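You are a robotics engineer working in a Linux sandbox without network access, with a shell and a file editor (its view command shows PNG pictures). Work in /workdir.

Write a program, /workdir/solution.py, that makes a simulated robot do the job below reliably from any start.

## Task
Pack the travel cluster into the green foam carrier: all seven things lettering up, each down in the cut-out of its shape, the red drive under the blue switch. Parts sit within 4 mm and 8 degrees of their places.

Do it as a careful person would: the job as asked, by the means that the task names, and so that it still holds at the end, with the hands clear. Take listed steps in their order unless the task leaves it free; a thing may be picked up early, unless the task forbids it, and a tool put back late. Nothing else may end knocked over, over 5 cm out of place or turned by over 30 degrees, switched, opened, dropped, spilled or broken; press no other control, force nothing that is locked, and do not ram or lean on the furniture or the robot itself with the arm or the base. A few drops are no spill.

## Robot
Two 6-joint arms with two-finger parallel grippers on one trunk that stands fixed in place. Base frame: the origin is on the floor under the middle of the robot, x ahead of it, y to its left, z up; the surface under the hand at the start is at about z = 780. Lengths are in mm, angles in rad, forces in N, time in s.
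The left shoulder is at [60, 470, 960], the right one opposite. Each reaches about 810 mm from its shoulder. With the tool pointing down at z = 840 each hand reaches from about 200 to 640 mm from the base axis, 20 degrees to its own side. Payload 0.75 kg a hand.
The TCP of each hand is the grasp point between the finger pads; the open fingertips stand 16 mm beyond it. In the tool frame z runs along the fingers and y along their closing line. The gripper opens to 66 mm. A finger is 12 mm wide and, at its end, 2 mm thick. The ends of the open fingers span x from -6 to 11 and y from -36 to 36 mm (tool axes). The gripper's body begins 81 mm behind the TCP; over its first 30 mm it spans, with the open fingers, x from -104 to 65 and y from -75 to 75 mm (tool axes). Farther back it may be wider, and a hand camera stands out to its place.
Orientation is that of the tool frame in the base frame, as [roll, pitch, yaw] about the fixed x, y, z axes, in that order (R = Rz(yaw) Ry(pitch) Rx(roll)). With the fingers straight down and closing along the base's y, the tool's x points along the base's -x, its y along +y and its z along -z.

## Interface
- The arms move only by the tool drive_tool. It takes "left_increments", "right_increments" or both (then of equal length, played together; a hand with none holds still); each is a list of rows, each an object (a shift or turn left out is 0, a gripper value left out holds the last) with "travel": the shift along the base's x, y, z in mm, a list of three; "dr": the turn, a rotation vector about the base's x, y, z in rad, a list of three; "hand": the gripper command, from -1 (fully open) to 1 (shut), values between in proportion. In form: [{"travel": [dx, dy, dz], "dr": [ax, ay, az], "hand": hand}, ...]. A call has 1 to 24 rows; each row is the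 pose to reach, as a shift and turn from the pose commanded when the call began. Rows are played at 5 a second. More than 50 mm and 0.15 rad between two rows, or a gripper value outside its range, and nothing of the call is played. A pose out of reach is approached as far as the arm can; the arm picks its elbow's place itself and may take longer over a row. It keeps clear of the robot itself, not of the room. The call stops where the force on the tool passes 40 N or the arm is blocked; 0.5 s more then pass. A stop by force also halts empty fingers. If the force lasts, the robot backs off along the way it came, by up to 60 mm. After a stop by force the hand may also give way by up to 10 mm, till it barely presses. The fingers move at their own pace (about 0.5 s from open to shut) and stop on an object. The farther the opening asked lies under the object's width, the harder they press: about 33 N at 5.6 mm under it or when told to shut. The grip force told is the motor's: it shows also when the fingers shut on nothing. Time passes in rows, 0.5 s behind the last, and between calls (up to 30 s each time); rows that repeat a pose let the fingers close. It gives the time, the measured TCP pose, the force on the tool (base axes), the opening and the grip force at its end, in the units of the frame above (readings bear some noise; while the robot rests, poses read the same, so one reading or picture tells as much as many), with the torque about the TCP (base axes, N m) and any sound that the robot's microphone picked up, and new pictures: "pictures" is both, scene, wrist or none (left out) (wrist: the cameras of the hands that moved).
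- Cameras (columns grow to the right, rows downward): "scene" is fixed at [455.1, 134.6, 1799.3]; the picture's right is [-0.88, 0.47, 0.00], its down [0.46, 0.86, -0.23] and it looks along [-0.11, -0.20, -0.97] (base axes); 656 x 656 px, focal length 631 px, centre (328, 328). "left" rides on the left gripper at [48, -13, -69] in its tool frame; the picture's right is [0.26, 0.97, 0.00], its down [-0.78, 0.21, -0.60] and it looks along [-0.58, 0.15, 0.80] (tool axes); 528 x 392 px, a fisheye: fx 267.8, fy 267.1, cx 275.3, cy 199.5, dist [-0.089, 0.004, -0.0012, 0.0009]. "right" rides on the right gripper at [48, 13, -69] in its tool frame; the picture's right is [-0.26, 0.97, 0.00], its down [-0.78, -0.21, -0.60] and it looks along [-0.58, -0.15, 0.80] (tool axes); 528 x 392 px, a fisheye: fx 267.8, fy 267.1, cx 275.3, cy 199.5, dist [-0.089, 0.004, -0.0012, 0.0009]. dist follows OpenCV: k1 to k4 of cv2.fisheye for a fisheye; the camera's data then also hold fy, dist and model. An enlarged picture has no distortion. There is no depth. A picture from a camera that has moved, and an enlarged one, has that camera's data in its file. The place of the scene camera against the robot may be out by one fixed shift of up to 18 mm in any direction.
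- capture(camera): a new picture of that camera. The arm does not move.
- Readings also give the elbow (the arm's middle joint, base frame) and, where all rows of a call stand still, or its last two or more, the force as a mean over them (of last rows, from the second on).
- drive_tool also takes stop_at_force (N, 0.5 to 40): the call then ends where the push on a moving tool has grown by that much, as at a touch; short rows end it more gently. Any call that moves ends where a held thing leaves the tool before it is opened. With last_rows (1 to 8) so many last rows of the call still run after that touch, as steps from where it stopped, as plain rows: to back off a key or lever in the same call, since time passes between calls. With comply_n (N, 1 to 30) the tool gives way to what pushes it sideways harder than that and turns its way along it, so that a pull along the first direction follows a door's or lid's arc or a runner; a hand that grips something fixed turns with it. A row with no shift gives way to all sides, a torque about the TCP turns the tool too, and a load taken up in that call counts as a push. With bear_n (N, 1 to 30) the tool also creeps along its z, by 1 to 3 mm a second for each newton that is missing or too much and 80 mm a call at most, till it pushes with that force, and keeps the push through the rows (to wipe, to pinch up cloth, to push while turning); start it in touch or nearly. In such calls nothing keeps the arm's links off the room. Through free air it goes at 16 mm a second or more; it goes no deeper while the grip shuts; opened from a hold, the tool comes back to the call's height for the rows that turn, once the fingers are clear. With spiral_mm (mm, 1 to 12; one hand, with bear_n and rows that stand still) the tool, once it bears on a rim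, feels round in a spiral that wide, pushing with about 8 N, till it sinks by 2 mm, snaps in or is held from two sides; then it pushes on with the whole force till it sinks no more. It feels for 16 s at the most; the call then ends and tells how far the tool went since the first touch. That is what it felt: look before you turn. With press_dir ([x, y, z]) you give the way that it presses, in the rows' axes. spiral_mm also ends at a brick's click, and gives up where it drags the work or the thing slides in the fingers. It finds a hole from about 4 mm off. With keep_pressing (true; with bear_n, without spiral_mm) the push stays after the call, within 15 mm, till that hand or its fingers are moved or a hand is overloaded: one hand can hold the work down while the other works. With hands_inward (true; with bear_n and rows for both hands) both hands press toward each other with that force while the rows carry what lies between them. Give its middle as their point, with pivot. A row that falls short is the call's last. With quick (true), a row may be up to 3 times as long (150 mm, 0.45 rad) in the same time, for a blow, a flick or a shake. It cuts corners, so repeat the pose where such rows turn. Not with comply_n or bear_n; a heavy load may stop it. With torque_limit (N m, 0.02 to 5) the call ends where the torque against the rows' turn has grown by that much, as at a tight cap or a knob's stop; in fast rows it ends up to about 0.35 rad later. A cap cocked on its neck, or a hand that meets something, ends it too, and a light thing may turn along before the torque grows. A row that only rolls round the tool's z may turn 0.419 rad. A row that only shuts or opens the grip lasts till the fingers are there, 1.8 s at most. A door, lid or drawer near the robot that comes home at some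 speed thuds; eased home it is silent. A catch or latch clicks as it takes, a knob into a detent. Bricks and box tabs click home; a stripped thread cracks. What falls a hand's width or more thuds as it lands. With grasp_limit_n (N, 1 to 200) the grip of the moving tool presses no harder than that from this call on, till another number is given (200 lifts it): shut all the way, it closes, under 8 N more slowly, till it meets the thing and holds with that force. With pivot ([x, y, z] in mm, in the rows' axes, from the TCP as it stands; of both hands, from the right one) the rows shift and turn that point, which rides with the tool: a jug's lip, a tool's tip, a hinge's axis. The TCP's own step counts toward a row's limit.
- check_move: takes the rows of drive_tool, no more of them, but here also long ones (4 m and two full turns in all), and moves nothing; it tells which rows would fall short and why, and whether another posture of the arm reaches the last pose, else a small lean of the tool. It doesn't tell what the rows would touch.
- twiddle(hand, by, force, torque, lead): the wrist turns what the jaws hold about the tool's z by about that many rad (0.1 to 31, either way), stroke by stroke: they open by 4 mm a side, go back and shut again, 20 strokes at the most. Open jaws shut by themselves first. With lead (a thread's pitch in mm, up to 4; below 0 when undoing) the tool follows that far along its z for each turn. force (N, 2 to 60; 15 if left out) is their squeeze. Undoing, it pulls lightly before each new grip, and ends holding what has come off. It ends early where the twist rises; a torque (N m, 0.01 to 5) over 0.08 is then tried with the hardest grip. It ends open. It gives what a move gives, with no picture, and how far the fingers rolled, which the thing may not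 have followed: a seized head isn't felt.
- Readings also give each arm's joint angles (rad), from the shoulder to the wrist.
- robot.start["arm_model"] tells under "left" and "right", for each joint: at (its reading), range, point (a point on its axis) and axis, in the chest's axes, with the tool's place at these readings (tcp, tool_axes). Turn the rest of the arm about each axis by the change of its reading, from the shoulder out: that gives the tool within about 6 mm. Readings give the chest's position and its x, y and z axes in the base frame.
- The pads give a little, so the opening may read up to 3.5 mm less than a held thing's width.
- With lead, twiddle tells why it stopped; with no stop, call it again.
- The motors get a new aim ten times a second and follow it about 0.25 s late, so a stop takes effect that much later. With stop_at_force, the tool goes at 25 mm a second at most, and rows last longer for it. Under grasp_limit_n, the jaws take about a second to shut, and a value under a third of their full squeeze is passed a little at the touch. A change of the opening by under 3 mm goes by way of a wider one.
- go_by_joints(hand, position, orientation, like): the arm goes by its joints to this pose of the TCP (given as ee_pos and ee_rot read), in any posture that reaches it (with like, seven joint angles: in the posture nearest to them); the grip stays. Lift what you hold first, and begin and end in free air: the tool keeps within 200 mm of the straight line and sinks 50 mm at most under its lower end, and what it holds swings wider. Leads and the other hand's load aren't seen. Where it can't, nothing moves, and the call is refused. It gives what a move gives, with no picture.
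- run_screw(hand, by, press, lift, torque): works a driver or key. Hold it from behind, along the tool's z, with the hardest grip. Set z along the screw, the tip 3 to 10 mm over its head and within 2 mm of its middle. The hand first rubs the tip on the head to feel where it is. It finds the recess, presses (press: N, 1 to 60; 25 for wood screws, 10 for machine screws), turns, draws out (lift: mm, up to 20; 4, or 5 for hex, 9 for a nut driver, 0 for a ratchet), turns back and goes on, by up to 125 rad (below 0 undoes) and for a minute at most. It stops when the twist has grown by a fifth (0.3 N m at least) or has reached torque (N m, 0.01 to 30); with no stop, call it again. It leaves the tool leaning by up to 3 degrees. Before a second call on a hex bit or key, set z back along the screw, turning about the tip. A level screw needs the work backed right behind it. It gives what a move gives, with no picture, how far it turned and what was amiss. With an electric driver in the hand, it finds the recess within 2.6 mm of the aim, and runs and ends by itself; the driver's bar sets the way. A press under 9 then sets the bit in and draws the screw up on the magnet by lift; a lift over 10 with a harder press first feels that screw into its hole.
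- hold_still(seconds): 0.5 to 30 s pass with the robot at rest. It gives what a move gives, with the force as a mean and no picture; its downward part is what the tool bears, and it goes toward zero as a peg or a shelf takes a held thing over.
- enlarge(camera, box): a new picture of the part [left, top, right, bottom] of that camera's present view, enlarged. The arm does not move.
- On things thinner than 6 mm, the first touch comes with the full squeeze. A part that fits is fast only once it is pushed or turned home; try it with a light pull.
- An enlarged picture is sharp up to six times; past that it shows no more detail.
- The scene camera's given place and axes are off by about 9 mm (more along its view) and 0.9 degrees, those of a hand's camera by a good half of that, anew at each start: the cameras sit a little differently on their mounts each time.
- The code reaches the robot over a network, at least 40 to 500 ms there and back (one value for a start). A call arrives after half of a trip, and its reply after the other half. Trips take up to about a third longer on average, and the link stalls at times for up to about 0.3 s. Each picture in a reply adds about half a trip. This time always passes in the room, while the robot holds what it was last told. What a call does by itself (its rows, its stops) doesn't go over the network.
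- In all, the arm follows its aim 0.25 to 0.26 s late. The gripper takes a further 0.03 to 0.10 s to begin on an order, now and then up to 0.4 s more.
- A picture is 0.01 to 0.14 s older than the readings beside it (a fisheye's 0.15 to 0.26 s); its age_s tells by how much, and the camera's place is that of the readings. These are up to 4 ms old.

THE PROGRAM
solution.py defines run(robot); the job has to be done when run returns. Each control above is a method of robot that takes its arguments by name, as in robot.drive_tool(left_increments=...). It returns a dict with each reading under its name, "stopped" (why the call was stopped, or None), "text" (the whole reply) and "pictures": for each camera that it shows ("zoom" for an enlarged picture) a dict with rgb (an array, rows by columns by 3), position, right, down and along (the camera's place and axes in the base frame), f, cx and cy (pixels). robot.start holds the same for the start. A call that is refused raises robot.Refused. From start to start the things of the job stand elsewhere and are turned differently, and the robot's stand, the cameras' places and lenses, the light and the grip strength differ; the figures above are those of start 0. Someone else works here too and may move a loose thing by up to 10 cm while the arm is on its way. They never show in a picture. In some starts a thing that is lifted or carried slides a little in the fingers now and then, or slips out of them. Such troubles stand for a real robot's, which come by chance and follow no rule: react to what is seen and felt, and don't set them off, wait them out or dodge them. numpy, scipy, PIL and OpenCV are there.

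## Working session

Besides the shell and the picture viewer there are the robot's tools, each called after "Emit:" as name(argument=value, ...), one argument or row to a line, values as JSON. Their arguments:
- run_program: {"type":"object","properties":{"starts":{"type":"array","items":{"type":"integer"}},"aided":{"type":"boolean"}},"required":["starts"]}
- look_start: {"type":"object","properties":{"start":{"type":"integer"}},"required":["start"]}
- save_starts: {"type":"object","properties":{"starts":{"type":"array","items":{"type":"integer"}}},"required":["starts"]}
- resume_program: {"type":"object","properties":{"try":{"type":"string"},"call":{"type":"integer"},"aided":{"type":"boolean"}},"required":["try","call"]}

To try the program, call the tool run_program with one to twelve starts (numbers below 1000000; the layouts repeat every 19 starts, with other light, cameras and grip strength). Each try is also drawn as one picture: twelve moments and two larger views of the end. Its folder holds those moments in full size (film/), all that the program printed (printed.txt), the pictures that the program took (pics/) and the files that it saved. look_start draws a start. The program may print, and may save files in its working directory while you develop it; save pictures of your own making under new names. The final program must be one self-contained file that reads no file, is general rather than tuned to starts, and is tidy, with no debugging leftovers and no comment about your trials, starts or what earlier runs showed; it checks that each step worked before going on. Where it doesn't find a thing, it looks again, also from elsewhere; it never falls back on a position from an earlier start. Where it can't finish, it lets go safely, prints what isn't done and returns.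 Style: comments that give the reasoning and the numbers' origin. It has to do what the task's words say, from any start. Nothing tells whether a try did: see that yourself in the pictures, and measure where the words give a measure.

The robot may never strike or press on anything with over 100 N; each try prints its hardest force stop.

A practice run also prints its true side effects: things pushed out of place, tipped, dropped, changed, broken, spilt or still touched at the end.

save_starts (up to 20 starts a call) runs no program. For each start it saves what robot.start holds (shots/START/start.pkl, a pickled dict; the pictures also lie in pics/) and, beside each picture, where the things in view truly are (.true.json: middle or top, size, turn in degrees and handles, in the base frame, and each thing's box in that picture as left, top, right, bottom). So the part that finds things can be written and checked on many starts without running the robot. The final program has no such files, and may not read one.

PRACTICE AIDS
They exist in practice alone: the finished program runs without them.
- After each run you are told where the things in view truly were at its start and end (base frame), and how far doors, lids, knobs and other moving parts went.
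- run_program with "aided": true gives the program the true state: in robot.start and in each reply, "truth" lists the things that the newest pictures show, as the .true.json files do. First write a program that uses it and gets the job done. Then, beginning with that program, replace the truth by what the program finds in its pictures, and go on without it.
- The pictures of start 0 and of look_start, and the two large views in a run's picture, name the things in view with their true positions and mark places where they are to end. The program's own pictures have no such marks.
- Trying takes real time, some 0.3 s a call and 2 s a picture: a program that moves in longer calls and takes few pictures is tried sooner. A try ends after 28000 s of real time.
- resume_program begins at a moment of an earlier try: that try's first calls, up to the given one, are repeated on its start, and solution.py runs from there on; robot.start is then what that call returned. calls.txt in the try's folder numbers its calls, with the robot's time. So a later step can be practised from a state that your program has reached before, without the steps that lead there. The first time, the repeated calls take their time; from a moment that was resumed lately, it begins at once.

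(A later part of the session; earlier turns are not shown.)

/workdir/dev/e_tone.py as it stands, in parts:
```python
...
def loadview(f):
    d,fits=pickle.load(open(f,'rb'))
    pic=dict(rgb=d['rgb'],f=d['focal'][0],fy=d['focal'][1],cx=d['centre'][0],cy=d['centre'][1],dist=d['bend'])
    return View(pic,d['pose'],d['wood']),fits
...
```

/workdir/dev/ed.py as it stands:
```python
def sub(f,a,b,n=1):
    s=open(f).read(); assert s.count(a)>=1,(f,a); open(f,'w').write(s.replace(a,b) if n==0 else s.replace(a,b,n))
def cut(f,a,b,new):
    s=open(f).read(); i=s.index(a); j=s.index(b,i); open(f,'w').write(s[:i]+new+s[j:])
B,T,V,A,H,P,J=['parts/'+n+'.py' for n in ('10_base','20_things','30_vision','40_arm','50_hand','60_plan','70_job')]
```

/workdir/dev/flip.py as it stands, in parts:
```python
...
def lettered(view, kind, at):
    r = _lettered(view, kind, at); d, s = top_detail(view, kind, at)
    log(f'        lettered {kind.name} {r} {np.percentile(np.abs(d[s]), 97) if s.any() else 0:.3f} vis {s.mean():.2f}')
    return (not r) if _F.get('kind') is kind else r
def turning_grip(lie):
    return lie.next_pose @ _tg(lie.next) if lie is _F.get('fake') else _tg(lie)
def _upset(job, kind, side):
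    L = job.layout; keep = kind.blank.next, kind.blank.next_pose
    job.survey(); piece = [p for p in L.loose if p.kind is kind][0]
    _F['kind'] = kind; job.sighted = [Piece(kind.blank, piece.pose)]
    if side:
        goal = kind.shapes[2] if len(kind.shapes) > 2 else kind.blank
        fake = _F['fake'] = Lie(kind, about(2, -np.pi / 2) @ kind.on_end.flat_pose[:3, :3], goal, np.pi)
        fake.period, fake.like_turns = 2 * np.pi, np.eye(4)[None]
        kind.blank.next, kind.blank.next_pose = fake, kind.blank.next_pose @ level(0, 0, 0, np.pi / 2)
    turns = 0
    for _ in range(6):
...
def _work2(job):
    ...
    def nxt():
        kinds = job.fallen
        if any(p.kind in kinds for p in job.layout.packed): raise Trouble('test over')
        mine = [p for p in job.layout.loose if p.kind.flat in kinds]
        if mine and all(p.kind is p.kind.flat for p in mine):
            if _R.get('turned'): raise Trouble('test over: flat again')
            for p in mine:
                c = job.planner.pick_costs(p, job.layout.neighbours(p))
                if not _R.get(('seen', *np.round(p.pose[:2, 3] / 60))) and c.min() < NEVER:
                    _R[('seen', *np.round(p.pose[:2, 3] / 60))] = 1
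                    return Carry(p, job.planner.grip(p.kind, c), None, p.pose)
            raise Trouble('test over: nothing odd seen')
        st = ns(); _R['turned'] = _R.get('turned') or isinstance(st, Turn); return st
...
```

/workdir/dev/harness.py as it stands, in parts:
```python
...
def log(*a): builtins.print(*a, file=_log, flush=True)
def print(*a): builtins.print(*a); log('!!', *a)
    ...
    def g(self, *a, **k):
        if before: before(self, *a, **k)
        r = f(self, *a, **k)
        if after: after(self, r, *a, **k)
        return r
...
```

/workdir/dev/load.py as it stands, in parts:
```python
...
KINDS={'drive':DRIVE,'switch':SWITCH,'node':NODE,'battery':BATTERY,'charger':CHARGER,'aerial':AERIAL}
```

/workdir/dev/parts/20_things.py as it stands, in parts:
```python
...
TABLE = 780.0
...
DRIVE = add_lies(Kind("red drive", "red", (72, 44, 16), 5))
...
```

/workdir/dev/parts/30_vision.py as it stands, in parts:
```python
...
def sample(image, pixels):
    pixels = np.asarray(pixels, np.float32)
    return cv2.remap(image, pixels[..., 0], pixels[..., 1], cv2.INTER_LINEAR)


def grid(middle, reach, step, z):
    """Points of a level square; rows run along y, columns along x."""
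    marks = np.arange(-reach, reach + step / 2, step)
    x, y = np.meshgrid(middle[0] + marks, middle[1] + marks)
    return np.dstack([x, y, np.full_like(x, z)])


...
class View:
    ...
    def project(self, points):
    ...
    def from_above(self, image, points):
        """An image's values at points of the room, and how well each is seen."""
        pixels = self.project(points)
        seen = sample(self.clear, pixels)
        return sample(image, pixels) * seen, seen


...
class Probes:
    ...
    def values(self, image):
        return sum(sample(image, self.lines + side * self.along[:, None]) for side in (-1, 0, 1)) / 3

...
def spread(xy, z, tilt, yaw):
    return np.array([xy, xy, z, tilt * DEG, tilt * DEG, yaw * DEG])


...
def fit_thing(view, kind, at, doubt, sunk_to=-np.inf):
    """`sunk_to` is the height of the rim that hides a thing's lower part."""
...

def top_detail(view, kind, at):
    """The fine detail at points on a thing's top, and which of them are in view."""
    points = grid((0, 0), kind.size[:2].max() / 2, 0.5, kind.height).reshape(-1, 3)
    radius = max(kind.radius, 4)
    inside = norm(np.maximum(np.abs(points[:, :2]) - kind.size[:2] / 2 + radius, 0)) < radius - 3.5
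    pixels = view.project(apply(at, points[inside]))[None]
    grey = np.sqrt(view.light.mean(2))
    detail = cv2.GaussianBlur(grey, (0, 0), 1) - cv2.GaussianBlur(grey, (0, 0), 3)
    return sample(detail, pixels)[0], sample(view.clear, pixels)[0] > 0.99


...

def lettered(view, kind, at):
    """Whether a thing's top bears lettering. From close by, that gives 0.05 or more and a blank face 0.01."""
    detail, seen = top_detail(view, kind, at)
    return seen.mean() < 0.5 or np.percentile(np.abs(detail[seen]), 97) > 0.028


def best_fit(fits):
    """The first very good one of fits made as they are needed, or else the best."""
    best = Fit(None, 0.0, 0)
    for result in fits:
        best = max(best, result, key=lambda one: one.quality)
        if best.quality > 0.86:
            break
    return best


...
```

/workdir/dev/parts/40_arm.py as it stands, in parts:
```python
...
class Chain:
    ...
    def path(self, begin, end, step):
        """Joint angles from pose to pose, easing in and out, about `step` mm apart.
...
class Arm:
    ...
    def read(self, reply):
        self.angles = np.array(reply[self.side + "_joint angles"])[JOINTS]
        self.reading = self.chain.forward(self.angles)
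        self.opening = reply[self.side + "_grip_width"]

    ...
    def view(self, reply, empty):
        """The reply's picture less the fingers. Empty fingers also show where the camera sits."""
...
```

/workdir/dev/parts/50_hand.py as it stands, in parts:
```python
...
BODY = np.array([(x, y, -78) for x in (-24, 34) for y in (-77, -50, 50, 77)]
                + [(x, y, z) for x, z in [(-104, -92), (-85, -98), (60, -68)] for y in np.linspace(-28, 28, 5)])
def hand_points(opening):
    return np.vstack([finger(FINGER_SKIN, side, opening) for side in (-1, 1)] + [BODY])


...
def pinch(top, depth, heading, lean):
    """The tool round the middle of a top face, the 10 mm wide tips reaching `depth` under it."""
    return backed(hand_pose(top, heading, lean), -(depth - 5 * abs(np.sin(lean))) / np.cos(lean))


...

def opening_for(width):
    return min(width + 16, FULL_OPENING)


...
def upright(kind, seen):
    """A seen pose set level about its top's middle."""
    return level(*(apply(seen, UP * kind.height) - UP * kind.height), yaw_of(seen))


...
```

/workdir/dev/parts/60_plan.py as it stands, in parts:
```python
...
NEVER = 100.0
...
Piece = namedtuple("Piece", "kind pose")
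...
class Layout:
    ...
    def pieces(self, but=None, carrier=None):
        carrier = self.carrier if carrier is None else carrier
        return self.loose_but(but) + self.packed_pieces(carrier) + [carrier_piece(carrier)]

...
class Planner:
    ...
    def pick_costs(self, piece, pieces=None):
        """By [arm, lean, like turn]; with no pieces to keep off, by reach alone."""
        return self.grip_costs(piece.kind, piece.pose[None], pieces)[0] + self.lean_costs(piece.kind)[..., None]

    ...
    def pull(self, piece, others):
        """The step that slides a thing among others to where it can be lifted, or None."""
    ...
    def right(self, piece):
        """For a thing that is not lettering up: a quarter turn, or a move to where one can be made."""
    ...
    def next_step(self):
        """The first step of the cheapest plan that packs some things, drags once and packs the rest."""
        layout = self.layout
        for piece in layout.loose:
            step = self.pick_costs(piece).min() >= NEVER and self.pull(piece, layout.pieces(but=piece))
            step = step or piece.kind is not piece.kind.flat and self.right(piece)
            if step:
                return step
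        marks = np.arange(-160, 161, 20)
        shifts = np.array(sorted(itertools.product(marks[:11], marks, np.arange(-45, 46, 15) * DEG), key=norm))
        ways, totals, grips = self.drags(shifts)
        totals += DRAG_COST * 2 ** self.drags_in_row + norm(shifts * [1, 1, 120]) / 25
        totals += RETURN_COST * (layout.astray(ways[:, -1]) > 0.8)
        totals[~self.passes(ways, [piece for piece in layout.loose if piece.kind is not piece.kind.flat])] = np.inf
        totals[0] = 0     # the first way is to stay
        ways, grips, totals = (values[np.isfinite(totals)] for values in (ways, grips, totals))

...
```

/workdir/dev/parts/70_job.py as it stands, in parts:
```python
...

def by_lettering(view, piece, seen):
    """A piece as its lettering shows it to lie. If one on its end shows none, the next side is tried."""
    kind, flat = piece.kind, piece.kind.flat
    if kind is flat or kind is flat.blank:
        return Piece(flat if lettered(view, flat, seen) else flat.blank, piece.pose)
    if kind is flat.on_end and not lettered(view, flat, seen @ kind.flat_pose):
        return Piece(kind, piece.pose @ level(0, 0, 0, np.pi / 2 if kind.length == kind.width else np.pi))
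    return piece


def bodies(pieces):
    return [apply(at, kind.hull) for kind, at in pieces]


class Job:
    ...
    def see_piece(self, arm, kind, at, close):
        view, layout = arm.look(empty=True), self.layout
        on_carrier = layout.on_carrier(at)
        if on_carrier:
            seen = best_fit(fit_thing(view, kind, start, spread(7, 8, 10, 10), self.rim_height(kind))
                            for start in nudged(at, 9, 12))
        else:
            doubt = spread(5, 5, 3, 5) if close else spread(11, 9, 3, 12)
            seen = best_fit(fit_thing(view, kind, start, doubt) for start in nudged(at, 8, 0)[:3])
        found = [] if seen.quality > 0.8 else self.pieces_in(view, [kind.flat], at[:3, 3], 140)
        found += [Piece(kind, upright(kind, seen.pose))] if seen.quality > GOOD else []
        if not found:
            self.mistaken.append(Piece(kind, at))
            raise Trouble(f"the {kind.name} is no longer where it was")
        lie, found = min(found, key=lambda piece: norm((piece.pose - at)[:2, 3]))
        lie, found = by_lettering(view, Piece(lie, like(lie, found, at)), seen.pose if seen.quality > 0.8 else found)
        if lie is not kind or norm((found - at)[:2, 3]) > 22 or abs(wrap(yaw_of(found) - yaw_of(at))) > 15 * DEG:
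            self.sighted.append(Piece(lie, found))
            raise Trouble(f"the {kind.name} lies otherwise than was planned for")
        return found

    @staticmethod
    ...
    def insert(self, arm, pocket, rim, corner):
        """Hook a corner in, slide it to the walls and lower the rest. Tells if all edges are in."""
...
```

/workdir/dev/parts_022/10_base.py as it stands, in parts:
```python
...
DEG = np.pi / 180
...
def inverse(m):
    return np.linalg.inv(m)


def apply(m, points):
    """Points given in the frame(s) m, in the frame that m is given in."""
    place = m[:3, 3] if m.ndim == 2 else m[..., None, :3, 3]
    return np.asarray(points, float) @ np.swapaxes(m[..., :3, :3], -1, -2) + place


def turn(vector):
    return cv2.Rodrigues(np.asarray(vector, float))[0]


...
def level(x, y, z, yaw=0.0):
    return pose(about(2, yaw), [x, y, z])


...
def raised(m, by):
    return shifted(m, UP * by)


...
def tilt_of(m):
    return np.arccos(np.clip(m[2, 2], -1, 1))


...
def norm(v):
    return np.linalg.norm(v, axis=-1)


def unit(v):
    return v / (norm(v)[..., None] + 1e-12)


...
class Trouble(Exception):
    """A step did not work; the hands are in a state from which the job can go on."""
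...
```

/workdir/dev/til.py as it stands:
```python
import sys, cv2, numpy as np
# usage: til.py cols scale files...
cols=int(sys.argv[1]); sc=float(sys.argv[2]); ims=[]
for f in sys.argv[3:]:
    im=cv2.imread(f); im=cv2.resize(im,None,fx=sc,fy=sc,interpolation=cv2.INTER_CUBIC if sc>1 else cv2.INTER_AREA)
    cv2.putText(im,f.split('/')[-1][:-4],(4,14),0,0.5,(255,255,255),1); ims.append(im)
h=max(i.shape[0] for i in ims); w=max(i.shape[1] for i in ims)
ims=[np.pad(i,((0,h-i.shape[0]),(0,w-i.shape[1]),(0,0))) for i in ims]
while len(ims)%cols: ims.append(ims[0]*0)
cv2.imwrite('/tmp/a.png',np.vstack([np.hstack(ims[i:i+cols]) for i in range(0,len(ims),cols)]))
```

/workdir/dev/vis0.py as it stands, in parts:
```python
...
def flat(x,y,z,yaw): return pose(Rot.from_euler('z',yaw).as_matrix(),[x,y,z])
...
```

```bash
cd /workdir/dev; cat e_letter.py; cat e_tone.py | head -30; cat load.py
```

```text
exec(open('e_tone.py').read().split("if __name__")[0])
byname={k.name:k for k in KINDS.values()}
def contrast(view,kind,at):
    points = grid((0, 0), kind.length / 2, 0.5, kind.height).reshape(-1, 3)
    points = points[gap_to(points[:, None] * [1, 1, 0], kind, np.eye(4)) < -3.5]
    px=view.project(apply(at, points))[None]
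    grey = np.sqrt(view.light.mean(2))
    detail = cv2.GaussianBlur(grey, (0, 0), 1) - cv2.GaussianBlur(grey, (0, 0), 3)
    ok=sample(view.clear,px)[0]>.99
    if ok.mean()<.3: return None
    d=np.abs(sample(detail,px)[0][ok]); return np.percentile(d,97),np.percentile(d,20),ok.mean()
res={}; ims={}
for run in sorted(glob.glob('../runs/02[12]_*')+glob.glob('../runs/020_start8[03]')):
    lines=open(run+'/log.txt').read().split('\n')
    for i,l in enumerate(lines):
        if l.startswith('== pack') or l.startswith('== relay'):
            w=[x for x in lines[i+1:i+8] if ' W ' in x][:2]
            e=next((j for j in range(i+1,len(lines)) if lines[j].startswith('==') or 'inserted True' in lines[j]),None)
            if e and 'inserted' in lines[e]: w+=[x for x in lines[e:e+6] if ' W ' in x][:1]
            for j,x in enumerate(w):
                n=int(x.split('#')[1].split()[0]); v,fits=loadview(f'{run}/dbg/{n:03d}.pkl')
                name,_,_,_,clear,r=fits[0]
                if not name or r[1]<.7: continue
                v.clear=np.unpackbits(clear)[:v.clear.size].reshape(v.clear.shape).astype(np.float32)
                c=contrast(v,byname[name],r[0])
                if c: res.setdefault((name,j),[]).append((*c,run[-10:],n))
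for k,v in sorted(res.items()):
    a=np.array([x[:3] for x in v]); print(k,len(v),'p90',np.percentile(a[:,0],[0,5,50,100])*100,'p20',np.percentile(a[:,1],[0,50,100])*100,'vis',np.percentile(a[:,2],[0,50]),min(v)[3:])
exec(open('load.py').read())
def loadview(f):
    d,fits=pickle.load(open(f,'rb'))
    pic=dict(rgb=d['rgb'],f=d['focal'][0],fy=d['focal'][1],cx=d['centre'][0],cy=d['centre'][1],dist=d['bend'])
    return View(pic,d['pose'],d['wood']),fits
if __name__=='__main__':
    ims=[]
    for n in ('052','053','055'):
        v,fits=loadview(f'../runs/020_start83/dbg/{n}.pkl')
        ims+=[cv2.resize(np.uint8(255*(v.rgb[50:250,160:420]/255)**0.6),None,fx=2,fy=2),cv2.resize(PAL[v.colours][50:250,160:420],None,fx=2,fy=2,interpolation=0)]
        if n!='055':
            x=260 if n=='052' else 250
            for y in range(66,112,3): print(n,y,v.tone[y,x-1:x+2].mean(0),v.rgb[y,x])
    tile(ims,2)
import glob,pickle,json,time,sys
exec(''.join(open(f).read() for f in sorted(glob.glob('/workdir/dev/parts/[1-9]*.py'))))
np.set_printoptions(precision=2,suppress=True,linewidth=200)
U6=np.array([1,1,1,57.3,57.3,57.3])
PAL=np.array([(120,80,40),(120,200,120),(255,255,255),(0,0,0),(0,0,255),(255,0,0),(255,140,0),(255,255,0)],np.uint8)
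def start(s): return pickle.load(open(f'/workdir/shots/{s}/start.pkl','rb'))
def truth(s,c='scene'): return json.load(open(f'/workdir/shots/{s}/pics/000_{c}.true.json'))['things']
def tile(ims,n,path='/tmp/a.png'):
    ims=list(ims)
    while len(ims)%n: ims.append(ims[0]*0)
    cv2.imwrite(path,np.vstack([np.hstack(ims[i:i+n]) for i in range(0,len(ims),n)])[...,::-1])
def dots(im,uv,c=(255,0,255),k=1):
    for p in uv:
        x,y=int(round((p[0]+.5)*k-.5)),int(round((p[1]+.5)*k-.5))
        if 0<=x<im.shape[1] and 0<=y<im.shape[0]: im[y,x]=c
def ee(r,h): return pose(Rotation.from_euler('xyz',r[h+'_ee_rot']).as_matrix(),r[h+'_ee_pos'])
KINDS={'drive':DRIVE,'switch':SWITCH,'node':NODE,'battery':BATTERY,'charger':CHARGER,'aerial':AERIAL}
```

```bash
cd /workdir/runs; python3 ../dev/til.py 3 1 024_start15/dbg/020.png 024_start15/dbg/021.png 024_start15/dbg/007.png 024_start22/dbg/011.png 024_start7/dbg/022.png 024_start7/dbg/023.png; grep -n "#2[0-4] W" 024_start7/log.txt | cut -c1-160
```

```text
110:      #20 W yellow aerial[50. 50. 23.] at [ 307.5 -159.   805.1] yaw 7.5 tilt 4.8 moved [ 0.4  0.2  1.2  4.5  0.8 -0. ] q 1.00 79 n1
112:      #21 W yellow aerial[23. 50. 50.] at [ 306.3 -142.6  808.2] yaw 91.1 tilt 0.7 moved [-0.1  0.  -0.  -0.   0.1  0.3] q 0.99 78 n1
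128:      #23 W yellow aerial[23. 50. 50.] at [ 315.1 -144.6  775.9] yaw 89.7 tilt 0.9 moved [-0.6 -9.1 -4.1  0.1  0.9 -0.3] q 0.95 127 n1
131:      #24 W yellow aerial[23. 50. 50.] at [ 314.9 -148.6  777.2] yaw 92.3 tilt 0.2 moved [-4.8  0.2  1.3 -0.2  0.   2.6] q 0.94 99 n1
```

View /tmp/a.png

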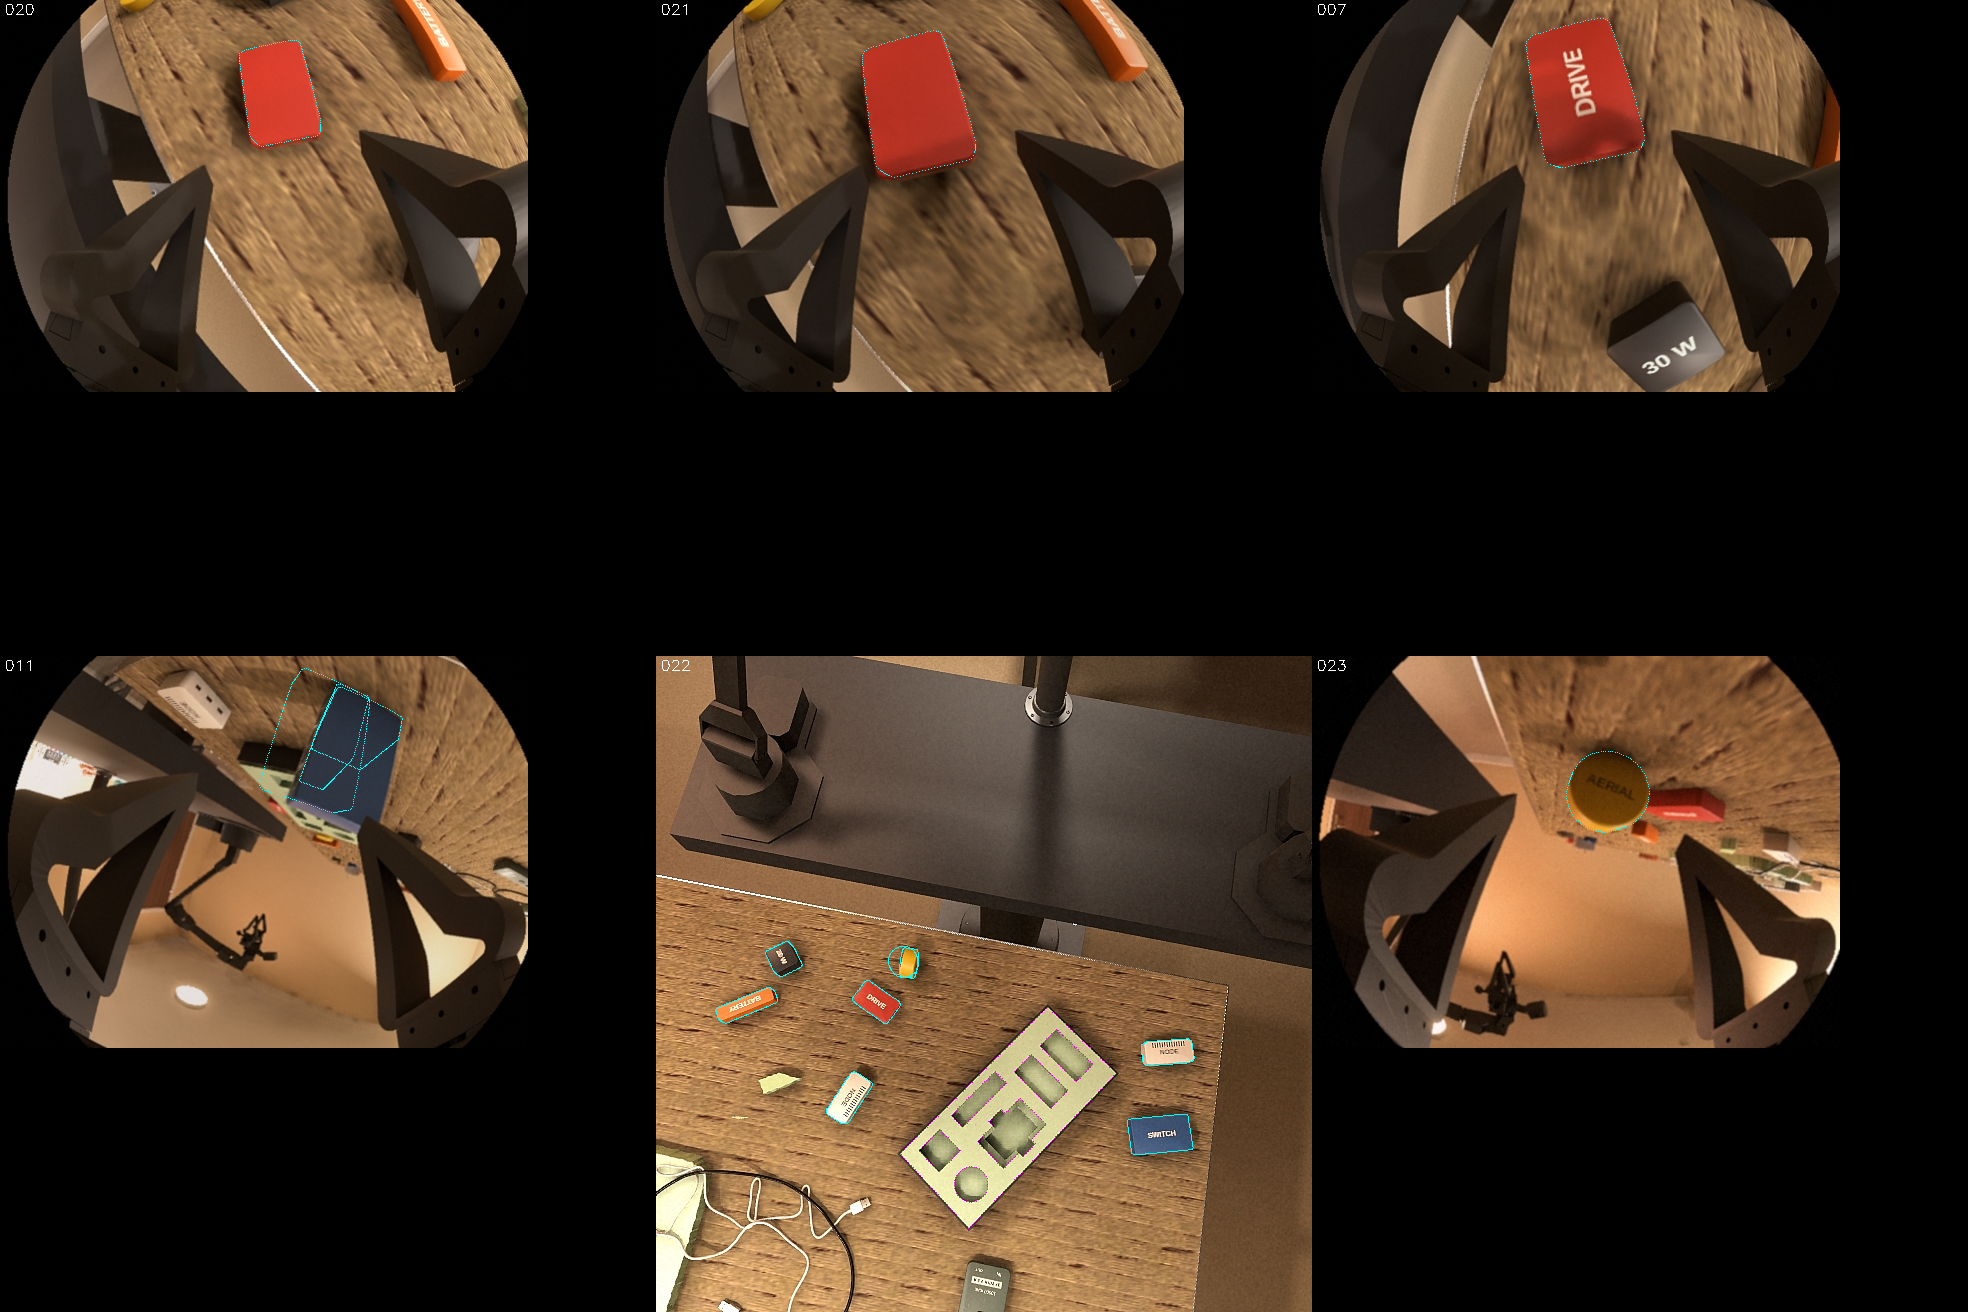

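```bash
cd /workdir/dev; cat > e_letter2.py <<'EOF'
exec(open('e_tone.py').read().split("if __name__")[0])
byname={}
for k in KINDS.values():
    byname[k.name]=k
    for l in k.shapes[1:]+[k.blank]: byname[k.name+str(l.size)]=l
def face(view,kind,at,margin,s1,s2):
    x,y=np.meshgrid(*[np.arange(-half+margin,half-margin+.1,.5) for half in kind.size[:2]/2])
    pts=np.dstack([x,y,x*0+kind.height])
    grey,seen=view.from_above(view.tone[...,2],apply(at,pts))
    ok=(seen>.99)
    if kind.round: ok&=np.hypot(x,y)<kind.radius-margin
    if ok.mean()<.4: return None
    f=lambda s: gaussian_filter(grey*ok,s)/(gaussian_filter(ok*1.,s)+1e-9)
    return np.percentile(np.abs(f(s1)-f(s2))[ok],97)
data=[]
for run in sorted(glob.glob('../runs/02[0-4]_*')):
    lines=open(run+'/log.txt').read().split('\n')
    if run[8:11] in('023','024'):
        for i,l in enumerate(lines):
            if 'lettered' in l:
                j=max(j for j in range(i) if ' W ' in lines[j] and 'carrier' not in lines[j]); n=int(lines[j].split('#')[1].split()[0])
                v,fits=loadview(f'{run}/dbg/{n:03d}.pkl'); name,_,_,_,clear,r=fits[0]
                if r[1]<.8: continue
                k=byname[name]; old=float(l.split()[4]); v.clear=np.unpackbits(clear)[:v.clear.size].reshape(v.clear.shape).astype(np.float32)
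                end=k is k.flat.on_end
                data.append((k.flat,end,old,v,r[0]@k.flat_pose if end else r[0],run[8:],n))
    else:
        for i,l in enumerate(lines):
            if l.startswith('== pack') or l.startswith('== relay'):
                w=[x for x in lines[i+1:i+8] if ' W ' in x][:2]
                e=next((j for j in range(i+1,len(lines)) if lines[j].startswith('==') or 'inserted True' in lines[j]),None)
                if e and 'inserted' in lines[e]: w+=[x for x in lines[e:e+6] if ' W ' in x][:1]
                for j,x in enumerate(w):
                    n=int(x.split('#')[1].split()[0]); v,fits=loadview(f'{run}/dbg/{n:03d}.pkl'); name,_,_,_,clear,r=fits[0]
                    if not name or r[1]<.62: continue
                    v.clear=np.unpackbits(clear)[:v.clear.size].reshape(v.clear.shape).astype(np.float32)
                    data.append((byname[name],False,-1,v,r[0],run[8:],n))
    for d in data:
        if hasattr(d[3],'light'): d[3].tone=d[3].tone[...,2:].repeat(1,2); g=d[3].tone[...,0].copy(); d[3].tone=np.broadcast_to(g[...,None],g.shape+(3,)); del d[3].light,d[3].rgb,d[3].colours
for par in ((5,1,4),(6,1,3),(5,1.5,4)):
    print(par); res={}
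    for k,end,old,v,at,run,n in data:
        c=face(v,k,at,*par)
        if c is not None: res.setdefault((k.name,end),[]).append((round(c,3),old,run,n))
    for key,val in sorted(res.items()):
        val.sort(); a=np.array([x[0] for x in val]); print(' ',key,len(val),' '.join(f'{x[0]:.3f}'+('' if x[1]<0 else f'({x[1]*1000:.0f})') for x in val[:16]),'| med',np.median(a))
EOF
time python3 e_letter2.py
```

```text
(5, 1, 4)
  ('black charger', False) 103 0.015(6) 0.017(5) 0.025(5) 0.294 0.306 0.313 0.313 0.332 0.339 0.341 0.342 0.342 0.345 0.346 0.353 0.363 | med 0.45
  ('black charger', True) 4 0.041(10) 0.042(2) 0.413(51) 0.490(44) | med 0.22749999999999998
  ('blue switch', False) 90 0.008(3) 0.011(4) 0.028(6) 0.140(85) 0.153(92) 0.186 0.186 0.193 0.199(91) 0.203 0.204 0.209(107) 0.210 0.216 0.217 0.219 | med 0.25
  ('blue switch', True) 3 0.014(10) 0.040(7) 0.285(67) | med 0.04
  ('orange battery', False) 107 0.007(6) 0.007(7) 0.008(22) 0.009(7) 0.009(10) 0.015(3) 0.130 0.131 0.158 0.159 0.159 0.163 0.170 0.171 0.175(74) 0.178 | med 0.224
  ('orange battery', True) 8 0.017(8) 0.022(10) 0.026(8) 0.053(12) 0.242(73) 0.254(72) 0.273(75) 0.289(77) | med 0.1475
  ('red drive', False) 102 0.009(5) 0.010(10) 0.014(6) 0.217 0.251 0.257(101) 0.259 0.259 0.267 0.273 0.274 0.274 0.283 0.286 0.287 0.287 | med 0.349
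  ('red drive', True) 3 0.023(3) 0.024(5) 0.029(5) | med 0.024
  ('white node', False) 197 0.006 0.006 0.009(8) 0.011(19) 0.018 0.020 0.032 0.039(12) 0.158 0.166 0.170 0.181 0.185 0.190 0.190 0.193 | med 0.29
  ('white node', True) 6 0.036(71) 0.077(28) 0.145(26) 0.155(46) 0.274(54) 0.363(63) | med 0.15
  ('yellow aerial', False) 94 0.004(8) 0.032(8) 0.055(19) 0.095 0.098 0.099 0.113(55) 0.114 0.117 0.119 0.122 0.122 0.123 0.125 0.128 0.130 | med 0.165
  ('yellow aerial', True) 64 0.012(6) 0.012(6) 0.013(4) 0.013(5) 0.013(6) 0.013(6) 0.013(6) 0.014(5) 0.015(5) 0.015(5) 0.016(5) 0.019(23) 0.021(48) 0.021(50) 0.022(29) 0.022(69) | med 0.0295
(6, 1, 3)
  ('black charger', False) 103 0.012(6) 0.013(5) 0.021(5) 0.235 0.242 0.243 0.260 0.266 0.270 0.276 0.277 0.284 0.287 0.288 0.290 0.292 | med 0.37
  ('black charger', True) 4 0.036(2) 0.036(10) 0.337(51) 0.414(44) | med 0.1865
  ('blue switch', False) 90 0.007(3) 0.009(4) 0.011(6) 0.114(85) 0.127(92) 0.153 0.155 0.158 0.162(91) 0.168 0.168 0.177 0.177(107) 0.178 0.181 0.182 | med 0.212
  ('blue switch', True) 3 0.011(10) 0.030(7) 0.242(67) | med 0.03
  ('orange battery', False) 107 0.006(6) 0.006(7) 0.006(22) 0.007(10) 0.008(7) 0.009(3) 0.103 0.105 0.126 0.127 0.128 0.134 0.134 0.137 0.144 0.144(74) | med 0.184
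  ('orange battery', True) 8 0.013(8) 0.019(10) 0.020(8) 0.040(12) 0.196(73) 0.211(72) 0.226(75) 0.245(77) | med 0.11800000000000001
  ('red drive', False) 102 0.008(5) 0.008(10) 0.010(6) 0.176 0.206 0.212 0.213(101) 0.216 0.218 0.221 0.221 0.227 0.237 0.237 0.239 0.241 | med 0.2945
  ('red drive', True) 3 0.019(3) 0.020(5) 0.023(5) | med 0.02
  ('white node', False) 197 0.005 0.005 0.007(8) 0.009(19) 0.011 0.013 0.021 0.025(12) 0.139 0.144 0.148 0.157 0.161 0.165 0.167 0.168 | med 0.257
  ('white node', True) 6 0.022(71) 0.063(28) 0.109(26) 0.127(46) 0.253(54) 0.336(63) | med 0.118
  ('yellow aerial', False) 94 0.003(8) 0.017(8) 0.039(19) 0.076 0.077 0.077 0.090(55) 0.092 0.096 0.098 0.100 0.101 0.101 0.103 0.109 0.110 | med 0.1445
  ('yellow aerial', True) 64 0.009(5) 0.009(5) 0.009(5) 0.009(5) 0.009(6) 0.009(6) 0.009(6) 0.009(6) 0.009(6) 0.010(4) 0.010(5) 0.013(29) 0.014(23) 0.014(28) 0.014(33) 0.014(69) | med 0.0205
(5, 1.5, 4)
  ('black charger', False) 103 0.011(6) 0.013(5) 0.018(5) 0.236 0.239 0.250 0.251 0.253 0.267 0.268 0.269 0.269 0.277 0.278 0.280 0.289 | med 0.354
  ('black charger', True) 4 0.029(10) 0.030(2) 0.322(51) 0.371(44) | med 0.176
  ('blue switch', False) 90 0.006(3) 0.008(4) 0.025(6) 0.110(85) 0.116(92) 0.141 0.147 0.150 0.154(91) 0.156 0.157(107) 0.159 0.164 0.167 0.168 0.168 | med 0.191
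  ('blue switch', True) 3 0.011(10) 0.034(7) 0.214(67) | med 0.034
  ('orange battery', False) 107 0.005(6) 0.006(7) 0.006(22) 0.007(7) 0.007(10) 0.013(3) 0.104 0.107 0.126 0.127 0.129 0.129 0.136(74) 0.137 0.137 0.139(73) | med 0.178
  ('orange battery', True) 8 0.014(8) 0.016(10) 0.021(8) 0.043(12) 0.192(73) 0.199(72) 0.210(75) 0.221(77) | med 0.1175
  ('red drive', False) 102 0.007(5) 0.008(10) 0.011(6) 0.168 0.199 0.200 0.201 0.202(101) 0.210 0.212 0.213 0.213 0.217 0.218 0.219 0.220 | med 0.265
  ('red drive', True) 3 0.017(3) 0.018(5) 0.022(5) | med 0.018
  ('white node', False) 197 0.004 0.004 0.006(8) 0.009(19) 0.016 0.017 0.027 0.034(12) 0.112 0.119 0.120 0.129 0.132 0.133 0.134 0.136 | med 0.203
  ('white node', True) 6 0.032(71) 0.066(28) 0.118(46) 0.124(26) 0.175(54) 0.237(63) | med 0.121
  ('yellow aerial', False) 94 0.003(8) 0.027(8) 0.046(19) 0.075 0.077 0.079 0.087 0.091 0.092(55) 0.093 0.094 0.095 0.095 0.096 0.097 0.097 | med 0.1205
  ('yellow aerial', True) 64 0.010(6) 0.010(6) 0.011(4) 0.011(5) 0.011(6) 0.011(6) 0.011(6) 0.012(5) 0.013(5) 0.013(5) 0.013(5) 0.016(23) 0.017(48) 0.018(50) 0.019(5) 0.019(29) | med 0.025500000000000002
real	0m14.908s
user	0m12.701s
sys	0m1.796s
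```

```bash
cd /workdir/dev; cat > /tmp/t.py <<'EOF'
exec(open('e_tone.py').read().split("if __name__")[0])
for n in (20,21):
    v,fits=loadview(f'../runs/024_start15/dbg/{n:03d}.pkl'); name,at0,doubt,_,clear,r=fits[0]
    v.clear=np.unpackbits(clear)[:v.clear.size].reshape(v.clear.shape).astype(np.float32)
    for tl in (3,10):
        f=fit_thing(v,DRIVE,r[0],spread(5,5,tl,5)); 
        tool=upright(DRIVE,r[0])@level(0,0,0,np.pi)@turning_grip(DRIVE.blank)
        p=apply(inverse(f.pose)@tool,hand_points(60))
        print(n,tl,f.share,tilt_of(f.pose)/DEG,'tool',tool[:3,3],'low tip',p[:-len(BODY),2].min(),'low body',p[-len(BODY):,2].min(), apply(tool,BODY)[p[-len(BODY):,2].argmin()])
EOF
python3 /tmp/t.py
```

```text
20 3 0.9401197604790419 7.611006245156699 tool [ 314.46 -318.52  783.35] low tip -0.5802359102507957 low body 9.38814430127398 [ 235.38 -434.98  799.06]
20 10 0.9461077844311377 7.869589387922878 tool [ 314.46 -318.52  783.35] low tip -0.8490711123111225 low body 8.457968731891015 [ 235.38 -434.98  799.06]
21 3 0.9171597633136095 7.917601725035448 tool [ 308.2  -318.23  782.86] low tip -1.1251751555688791 low body 9.044141843512119 [ 230.94 -435.91  798.57]
21 10 0.9112426035502958 8.035340813753795 tool [ 308.2  -318.23  782.86] low tip -1.227898614358125 low body 8.68940330314095 [ 230.94 -435.91  798.57]
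```

```bash
cd /workdir/dev; cat > /tmp/e.py <<'EOF'
import sys; sys.path.insert(0,'.')
from ed import *
cut(V,'def top_detail','def best_fit','''def top_detail(view, kind, at, margin):
    """The fine detail at points on a thing's top that keep a margin, and which of them are in view."""
    points = grid((0, 0), kind.size[:2].max() / 2, 0.5, kind.height).reshape(-1, 3)
    radius = max(kind.radius, margin + 0.5)
    inside = norm(np.maximum(np.abs(points[:, :2]) - kind.size[:2] / 2 + radius, 0)) < radius - margin
    pixels = view.project(apply(at, points[inside]))[None]
    grey = np.sqrt(view.light.mean(2))
    detail = cv2.GaussianBlur(grey, (0, 0), 1) - cv2.GaussianBlur(grey, (0, 0), 3)
    return sample(detail, pixels)[0], sample(view.clear, pixels)[0] > 0.99


def lettering(view, kind, at):
    """A thing's lettering as a unit vector. It is alike only within about a pixel."""
    return unit(top_detail(view, kind, at, 3.5)[0])


def lettered(view, kind, at):
    """Whether a thing's top bears lettering. From close by, that gives 0.05 or more and a blank face 0.01."""
    detail, seen = top_detail(view, kind, at, 6)
    return seen.mean() < 0.5 or np.percentile(np.abs(detail[seen]), 97) > 0.026


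''')
cut(J,'def by_lettering','def bodies','''def by_lettering(view, piece, seen):
    """A piece as its lettering shows it to lie.

    If one on its end is laid down the wrong way, two more turns mend that, unless it has four like sides."""
    kind, flat = piece.kind, piece.kind.flat
    if kind is flat or kind is flat.blank:
        return Piece(flat if lettered(view, flat, seen) else flat.blank, piece.pose)
    if kind.length == kind.width and not lettered(view, flat, seen @ kind.flat_pose):
        return Piece(kind, piece.pose @ level(0, 0, 0, np.pi / 2))
    return piece


''')
sub(J,'''            self.sighted.append(Piece(lie, found))
            raise Trouble(f"the {kind.name} lies otherwise than was planned for")
        return found
''','''            self.sighted.append(Piece(lie, found if on_carrier else raised(found, TABLE - found[2, 3])))
            raise Trouble(f"the {kind.name} lies otherwise than was planned for")
        # A hand that leans far may be 8 degrees off its reading, and has little room for that.
        return seen.pose if kind is not kind.flat and seen.quality > 0.8 and not on_carrier else found
''')
sub(P,'''            step = self.pick_costs(piece).min() >= NEVER and self.pull(piece, layout.pieces(but=piece))
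            step = step or piece.kind is not piece.kind.flat and self.right(piece)
            if step:
                return step
''','''            kind = piece.kind
            step = None if kind is kind.flat else self.right(piece)
            if not step and kind.height == kind.flat.height and self.pick_costs(piece).min() >= NEVER:
                step = self.pull(piece, layout.pieces(but=piece))
            if step:
                return step
''')
cut(H,'def turning_grip','def opening_for','''def turning_grip(lie):
    """The tool in a lie's frame for a quarter turn. The hand holds the end that is or comes uppermost.

    It leans one way while the thing lies, and by the rest of 90 degrees the other way while it stands,
    so that its body stays 30 mm over the table both times. A round thing is held across its middle."""
    if lie is lie.flat.on_end:
        return lie.flat_pose @ turning_grip(lie.flat.blank)
    end = 8 if lie.round else lie.length / 2 - 6
    return pinch(np.array([end, 0, lie.height]), min(lie.height - 4, 15), 0.0, (-29 if lie.length > 60 else -35) * DEG)


''')
sub('flip.py',"d, s = top_detail(view, kind, at)","d, s = top_detail(view, kind, at, 6)")
sub('flip.py',"if any(p.kind in kinds for p in job.layout.packed): raise Trouble('test over')\n","if not any(p.kind.flat in kinds for p in job.layout.loose): raise Trouble('test over')\n")
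EOF
python3 /tmp/e.py
sed -e 's/^for par in .*/def face(v,k,at):\n    d,s=top_detail(v,k,at,6)\n    return np.percentile(np.abs(d[s]),97) if s.mean()>.5 else None\nfor par in [()]:/' -e '/for d in data:/,+1d' e_letter2.py | sed -e 's/data.append((k.flat,end,old,v,r\[0\]@k.flat_pose if end else r\[0\],run\[8:\],n))/data.append((k.flat,end,old,None,F(v,k.flat,r[0]@k.flat_pose if end else r[0]),run[8:],n))/' -e 's/data.append((byname\[name\],False,-1,v,r\[0\],run\[8:\],n))/data.append((byname[name],False,-1,None,F(v,byname[name],r[0]),run[8:],n))/' -e 's/c=face(v,k,at,\*par)/c=at/' -e 's/^data=\[\]/data=[]\ndef F(v,k,at):\n    d,s=top_detail(v,k,at,6)\n    return np.percentile(np.abs(d[s]),97) if s.mean()>.5 else None/' > e_letter3.py; python3 e_letter3.py
```

```text
()
  ('black charger', False) 103 0.005(5) 0.005(5) 0.005(6) 0.131 0.132 0.151 0.153 0.158(145) 0.161 0.162 0.163 0.164 0.171 0.174 0.176 0.177 | med 0.199
  ('black charger', True) 4 0.002(2) 0.002(10) 0.047(51) 0.050(44) | med 0.0245
  ('blue switch', False) 90 0.002(3) 0.003(4) 0.003(6) 0.077 0.089(85) 0.094 0.097(92) 0.098(91) 0.104 0.105 0.108 0.111 0.113 0.113 0.114 0.114(105) | med 0.1285
  ('blue switch', True) 3 0.003(10) 0.007(7) 0.071(67) | med 0.007
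  ('orange battery', False) 107 0.002(6) 0.002(7) 0.003(3) 0.003(7) 0.003(10) 0.006(22) 0.072 0.073 0.076 0.076 0.077 0.077(73) 0.078 0.078 0.078(74) 0.079(75) | med 0.092
  ('orange battery', True) 8 0.004(8) 0.004(8) 0.006(10) 0.011(12) 0.076(73) 0.080(72) 0.080(75) 0.083(77) | med 0.0435
  ('red drive', False) 102 0.002(5) 0.003(6) 0.003(10) 0.078 0.082 0.091 0.092 0.094 0.094 0.095 0.095 0.096 0.098 0.099 0.099 0.101 | med 0.1145
  ('red drive', True) 3 0.002(3) 0.002(5) 0.002(5) | med 0.002
  ('white node', False) 196 0.004 0.004 0.006(8) 0.008 0.008(19) 0.009 0.010(12) 0.016 0.100(100) 0.100(100) 0.103 0.113 0.114 0.116 0.117 0.120 | med 0.1615
  ('white node', True) 6 0.015(28) 0.025(26) 0.048(46) 0.051(54) 0.059(71) 0.063(63) | med 0.0495
  ('yellow aerial', False) 94 0.002(8) 0.007(8) 0.018(19) 0.050(45) 0.050(45) 0.053 0.054 0.055 0.059 0.060 0.060 0.061 0.062 0.063 0.063(55) 0.064 | med 0.079
  ('yellow aerial', True) 64 0.003(4) 0.003(5) 0.003(6) 0.004(5) 0.004(5) 0.004(5) 0.004(5) 0.004(6) 0.004(6) 0.004(6) 0.004(6) 0.004(6) 0.005(5) 0.011(25) 0.011(28) 0.011(33) | med 0.0235
```

```bash
cd /workdir/dev; sed -i 's/that gives 0.05 or more and a blank face 0.01\./that gives 0.05 or more, a blank face under 0.02./; s/97) > 0.026/97) > 0.03/' parts/30_vision.py; ./mk.sh harness.py flip.py
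```

```text
2009 ../solution.py
```

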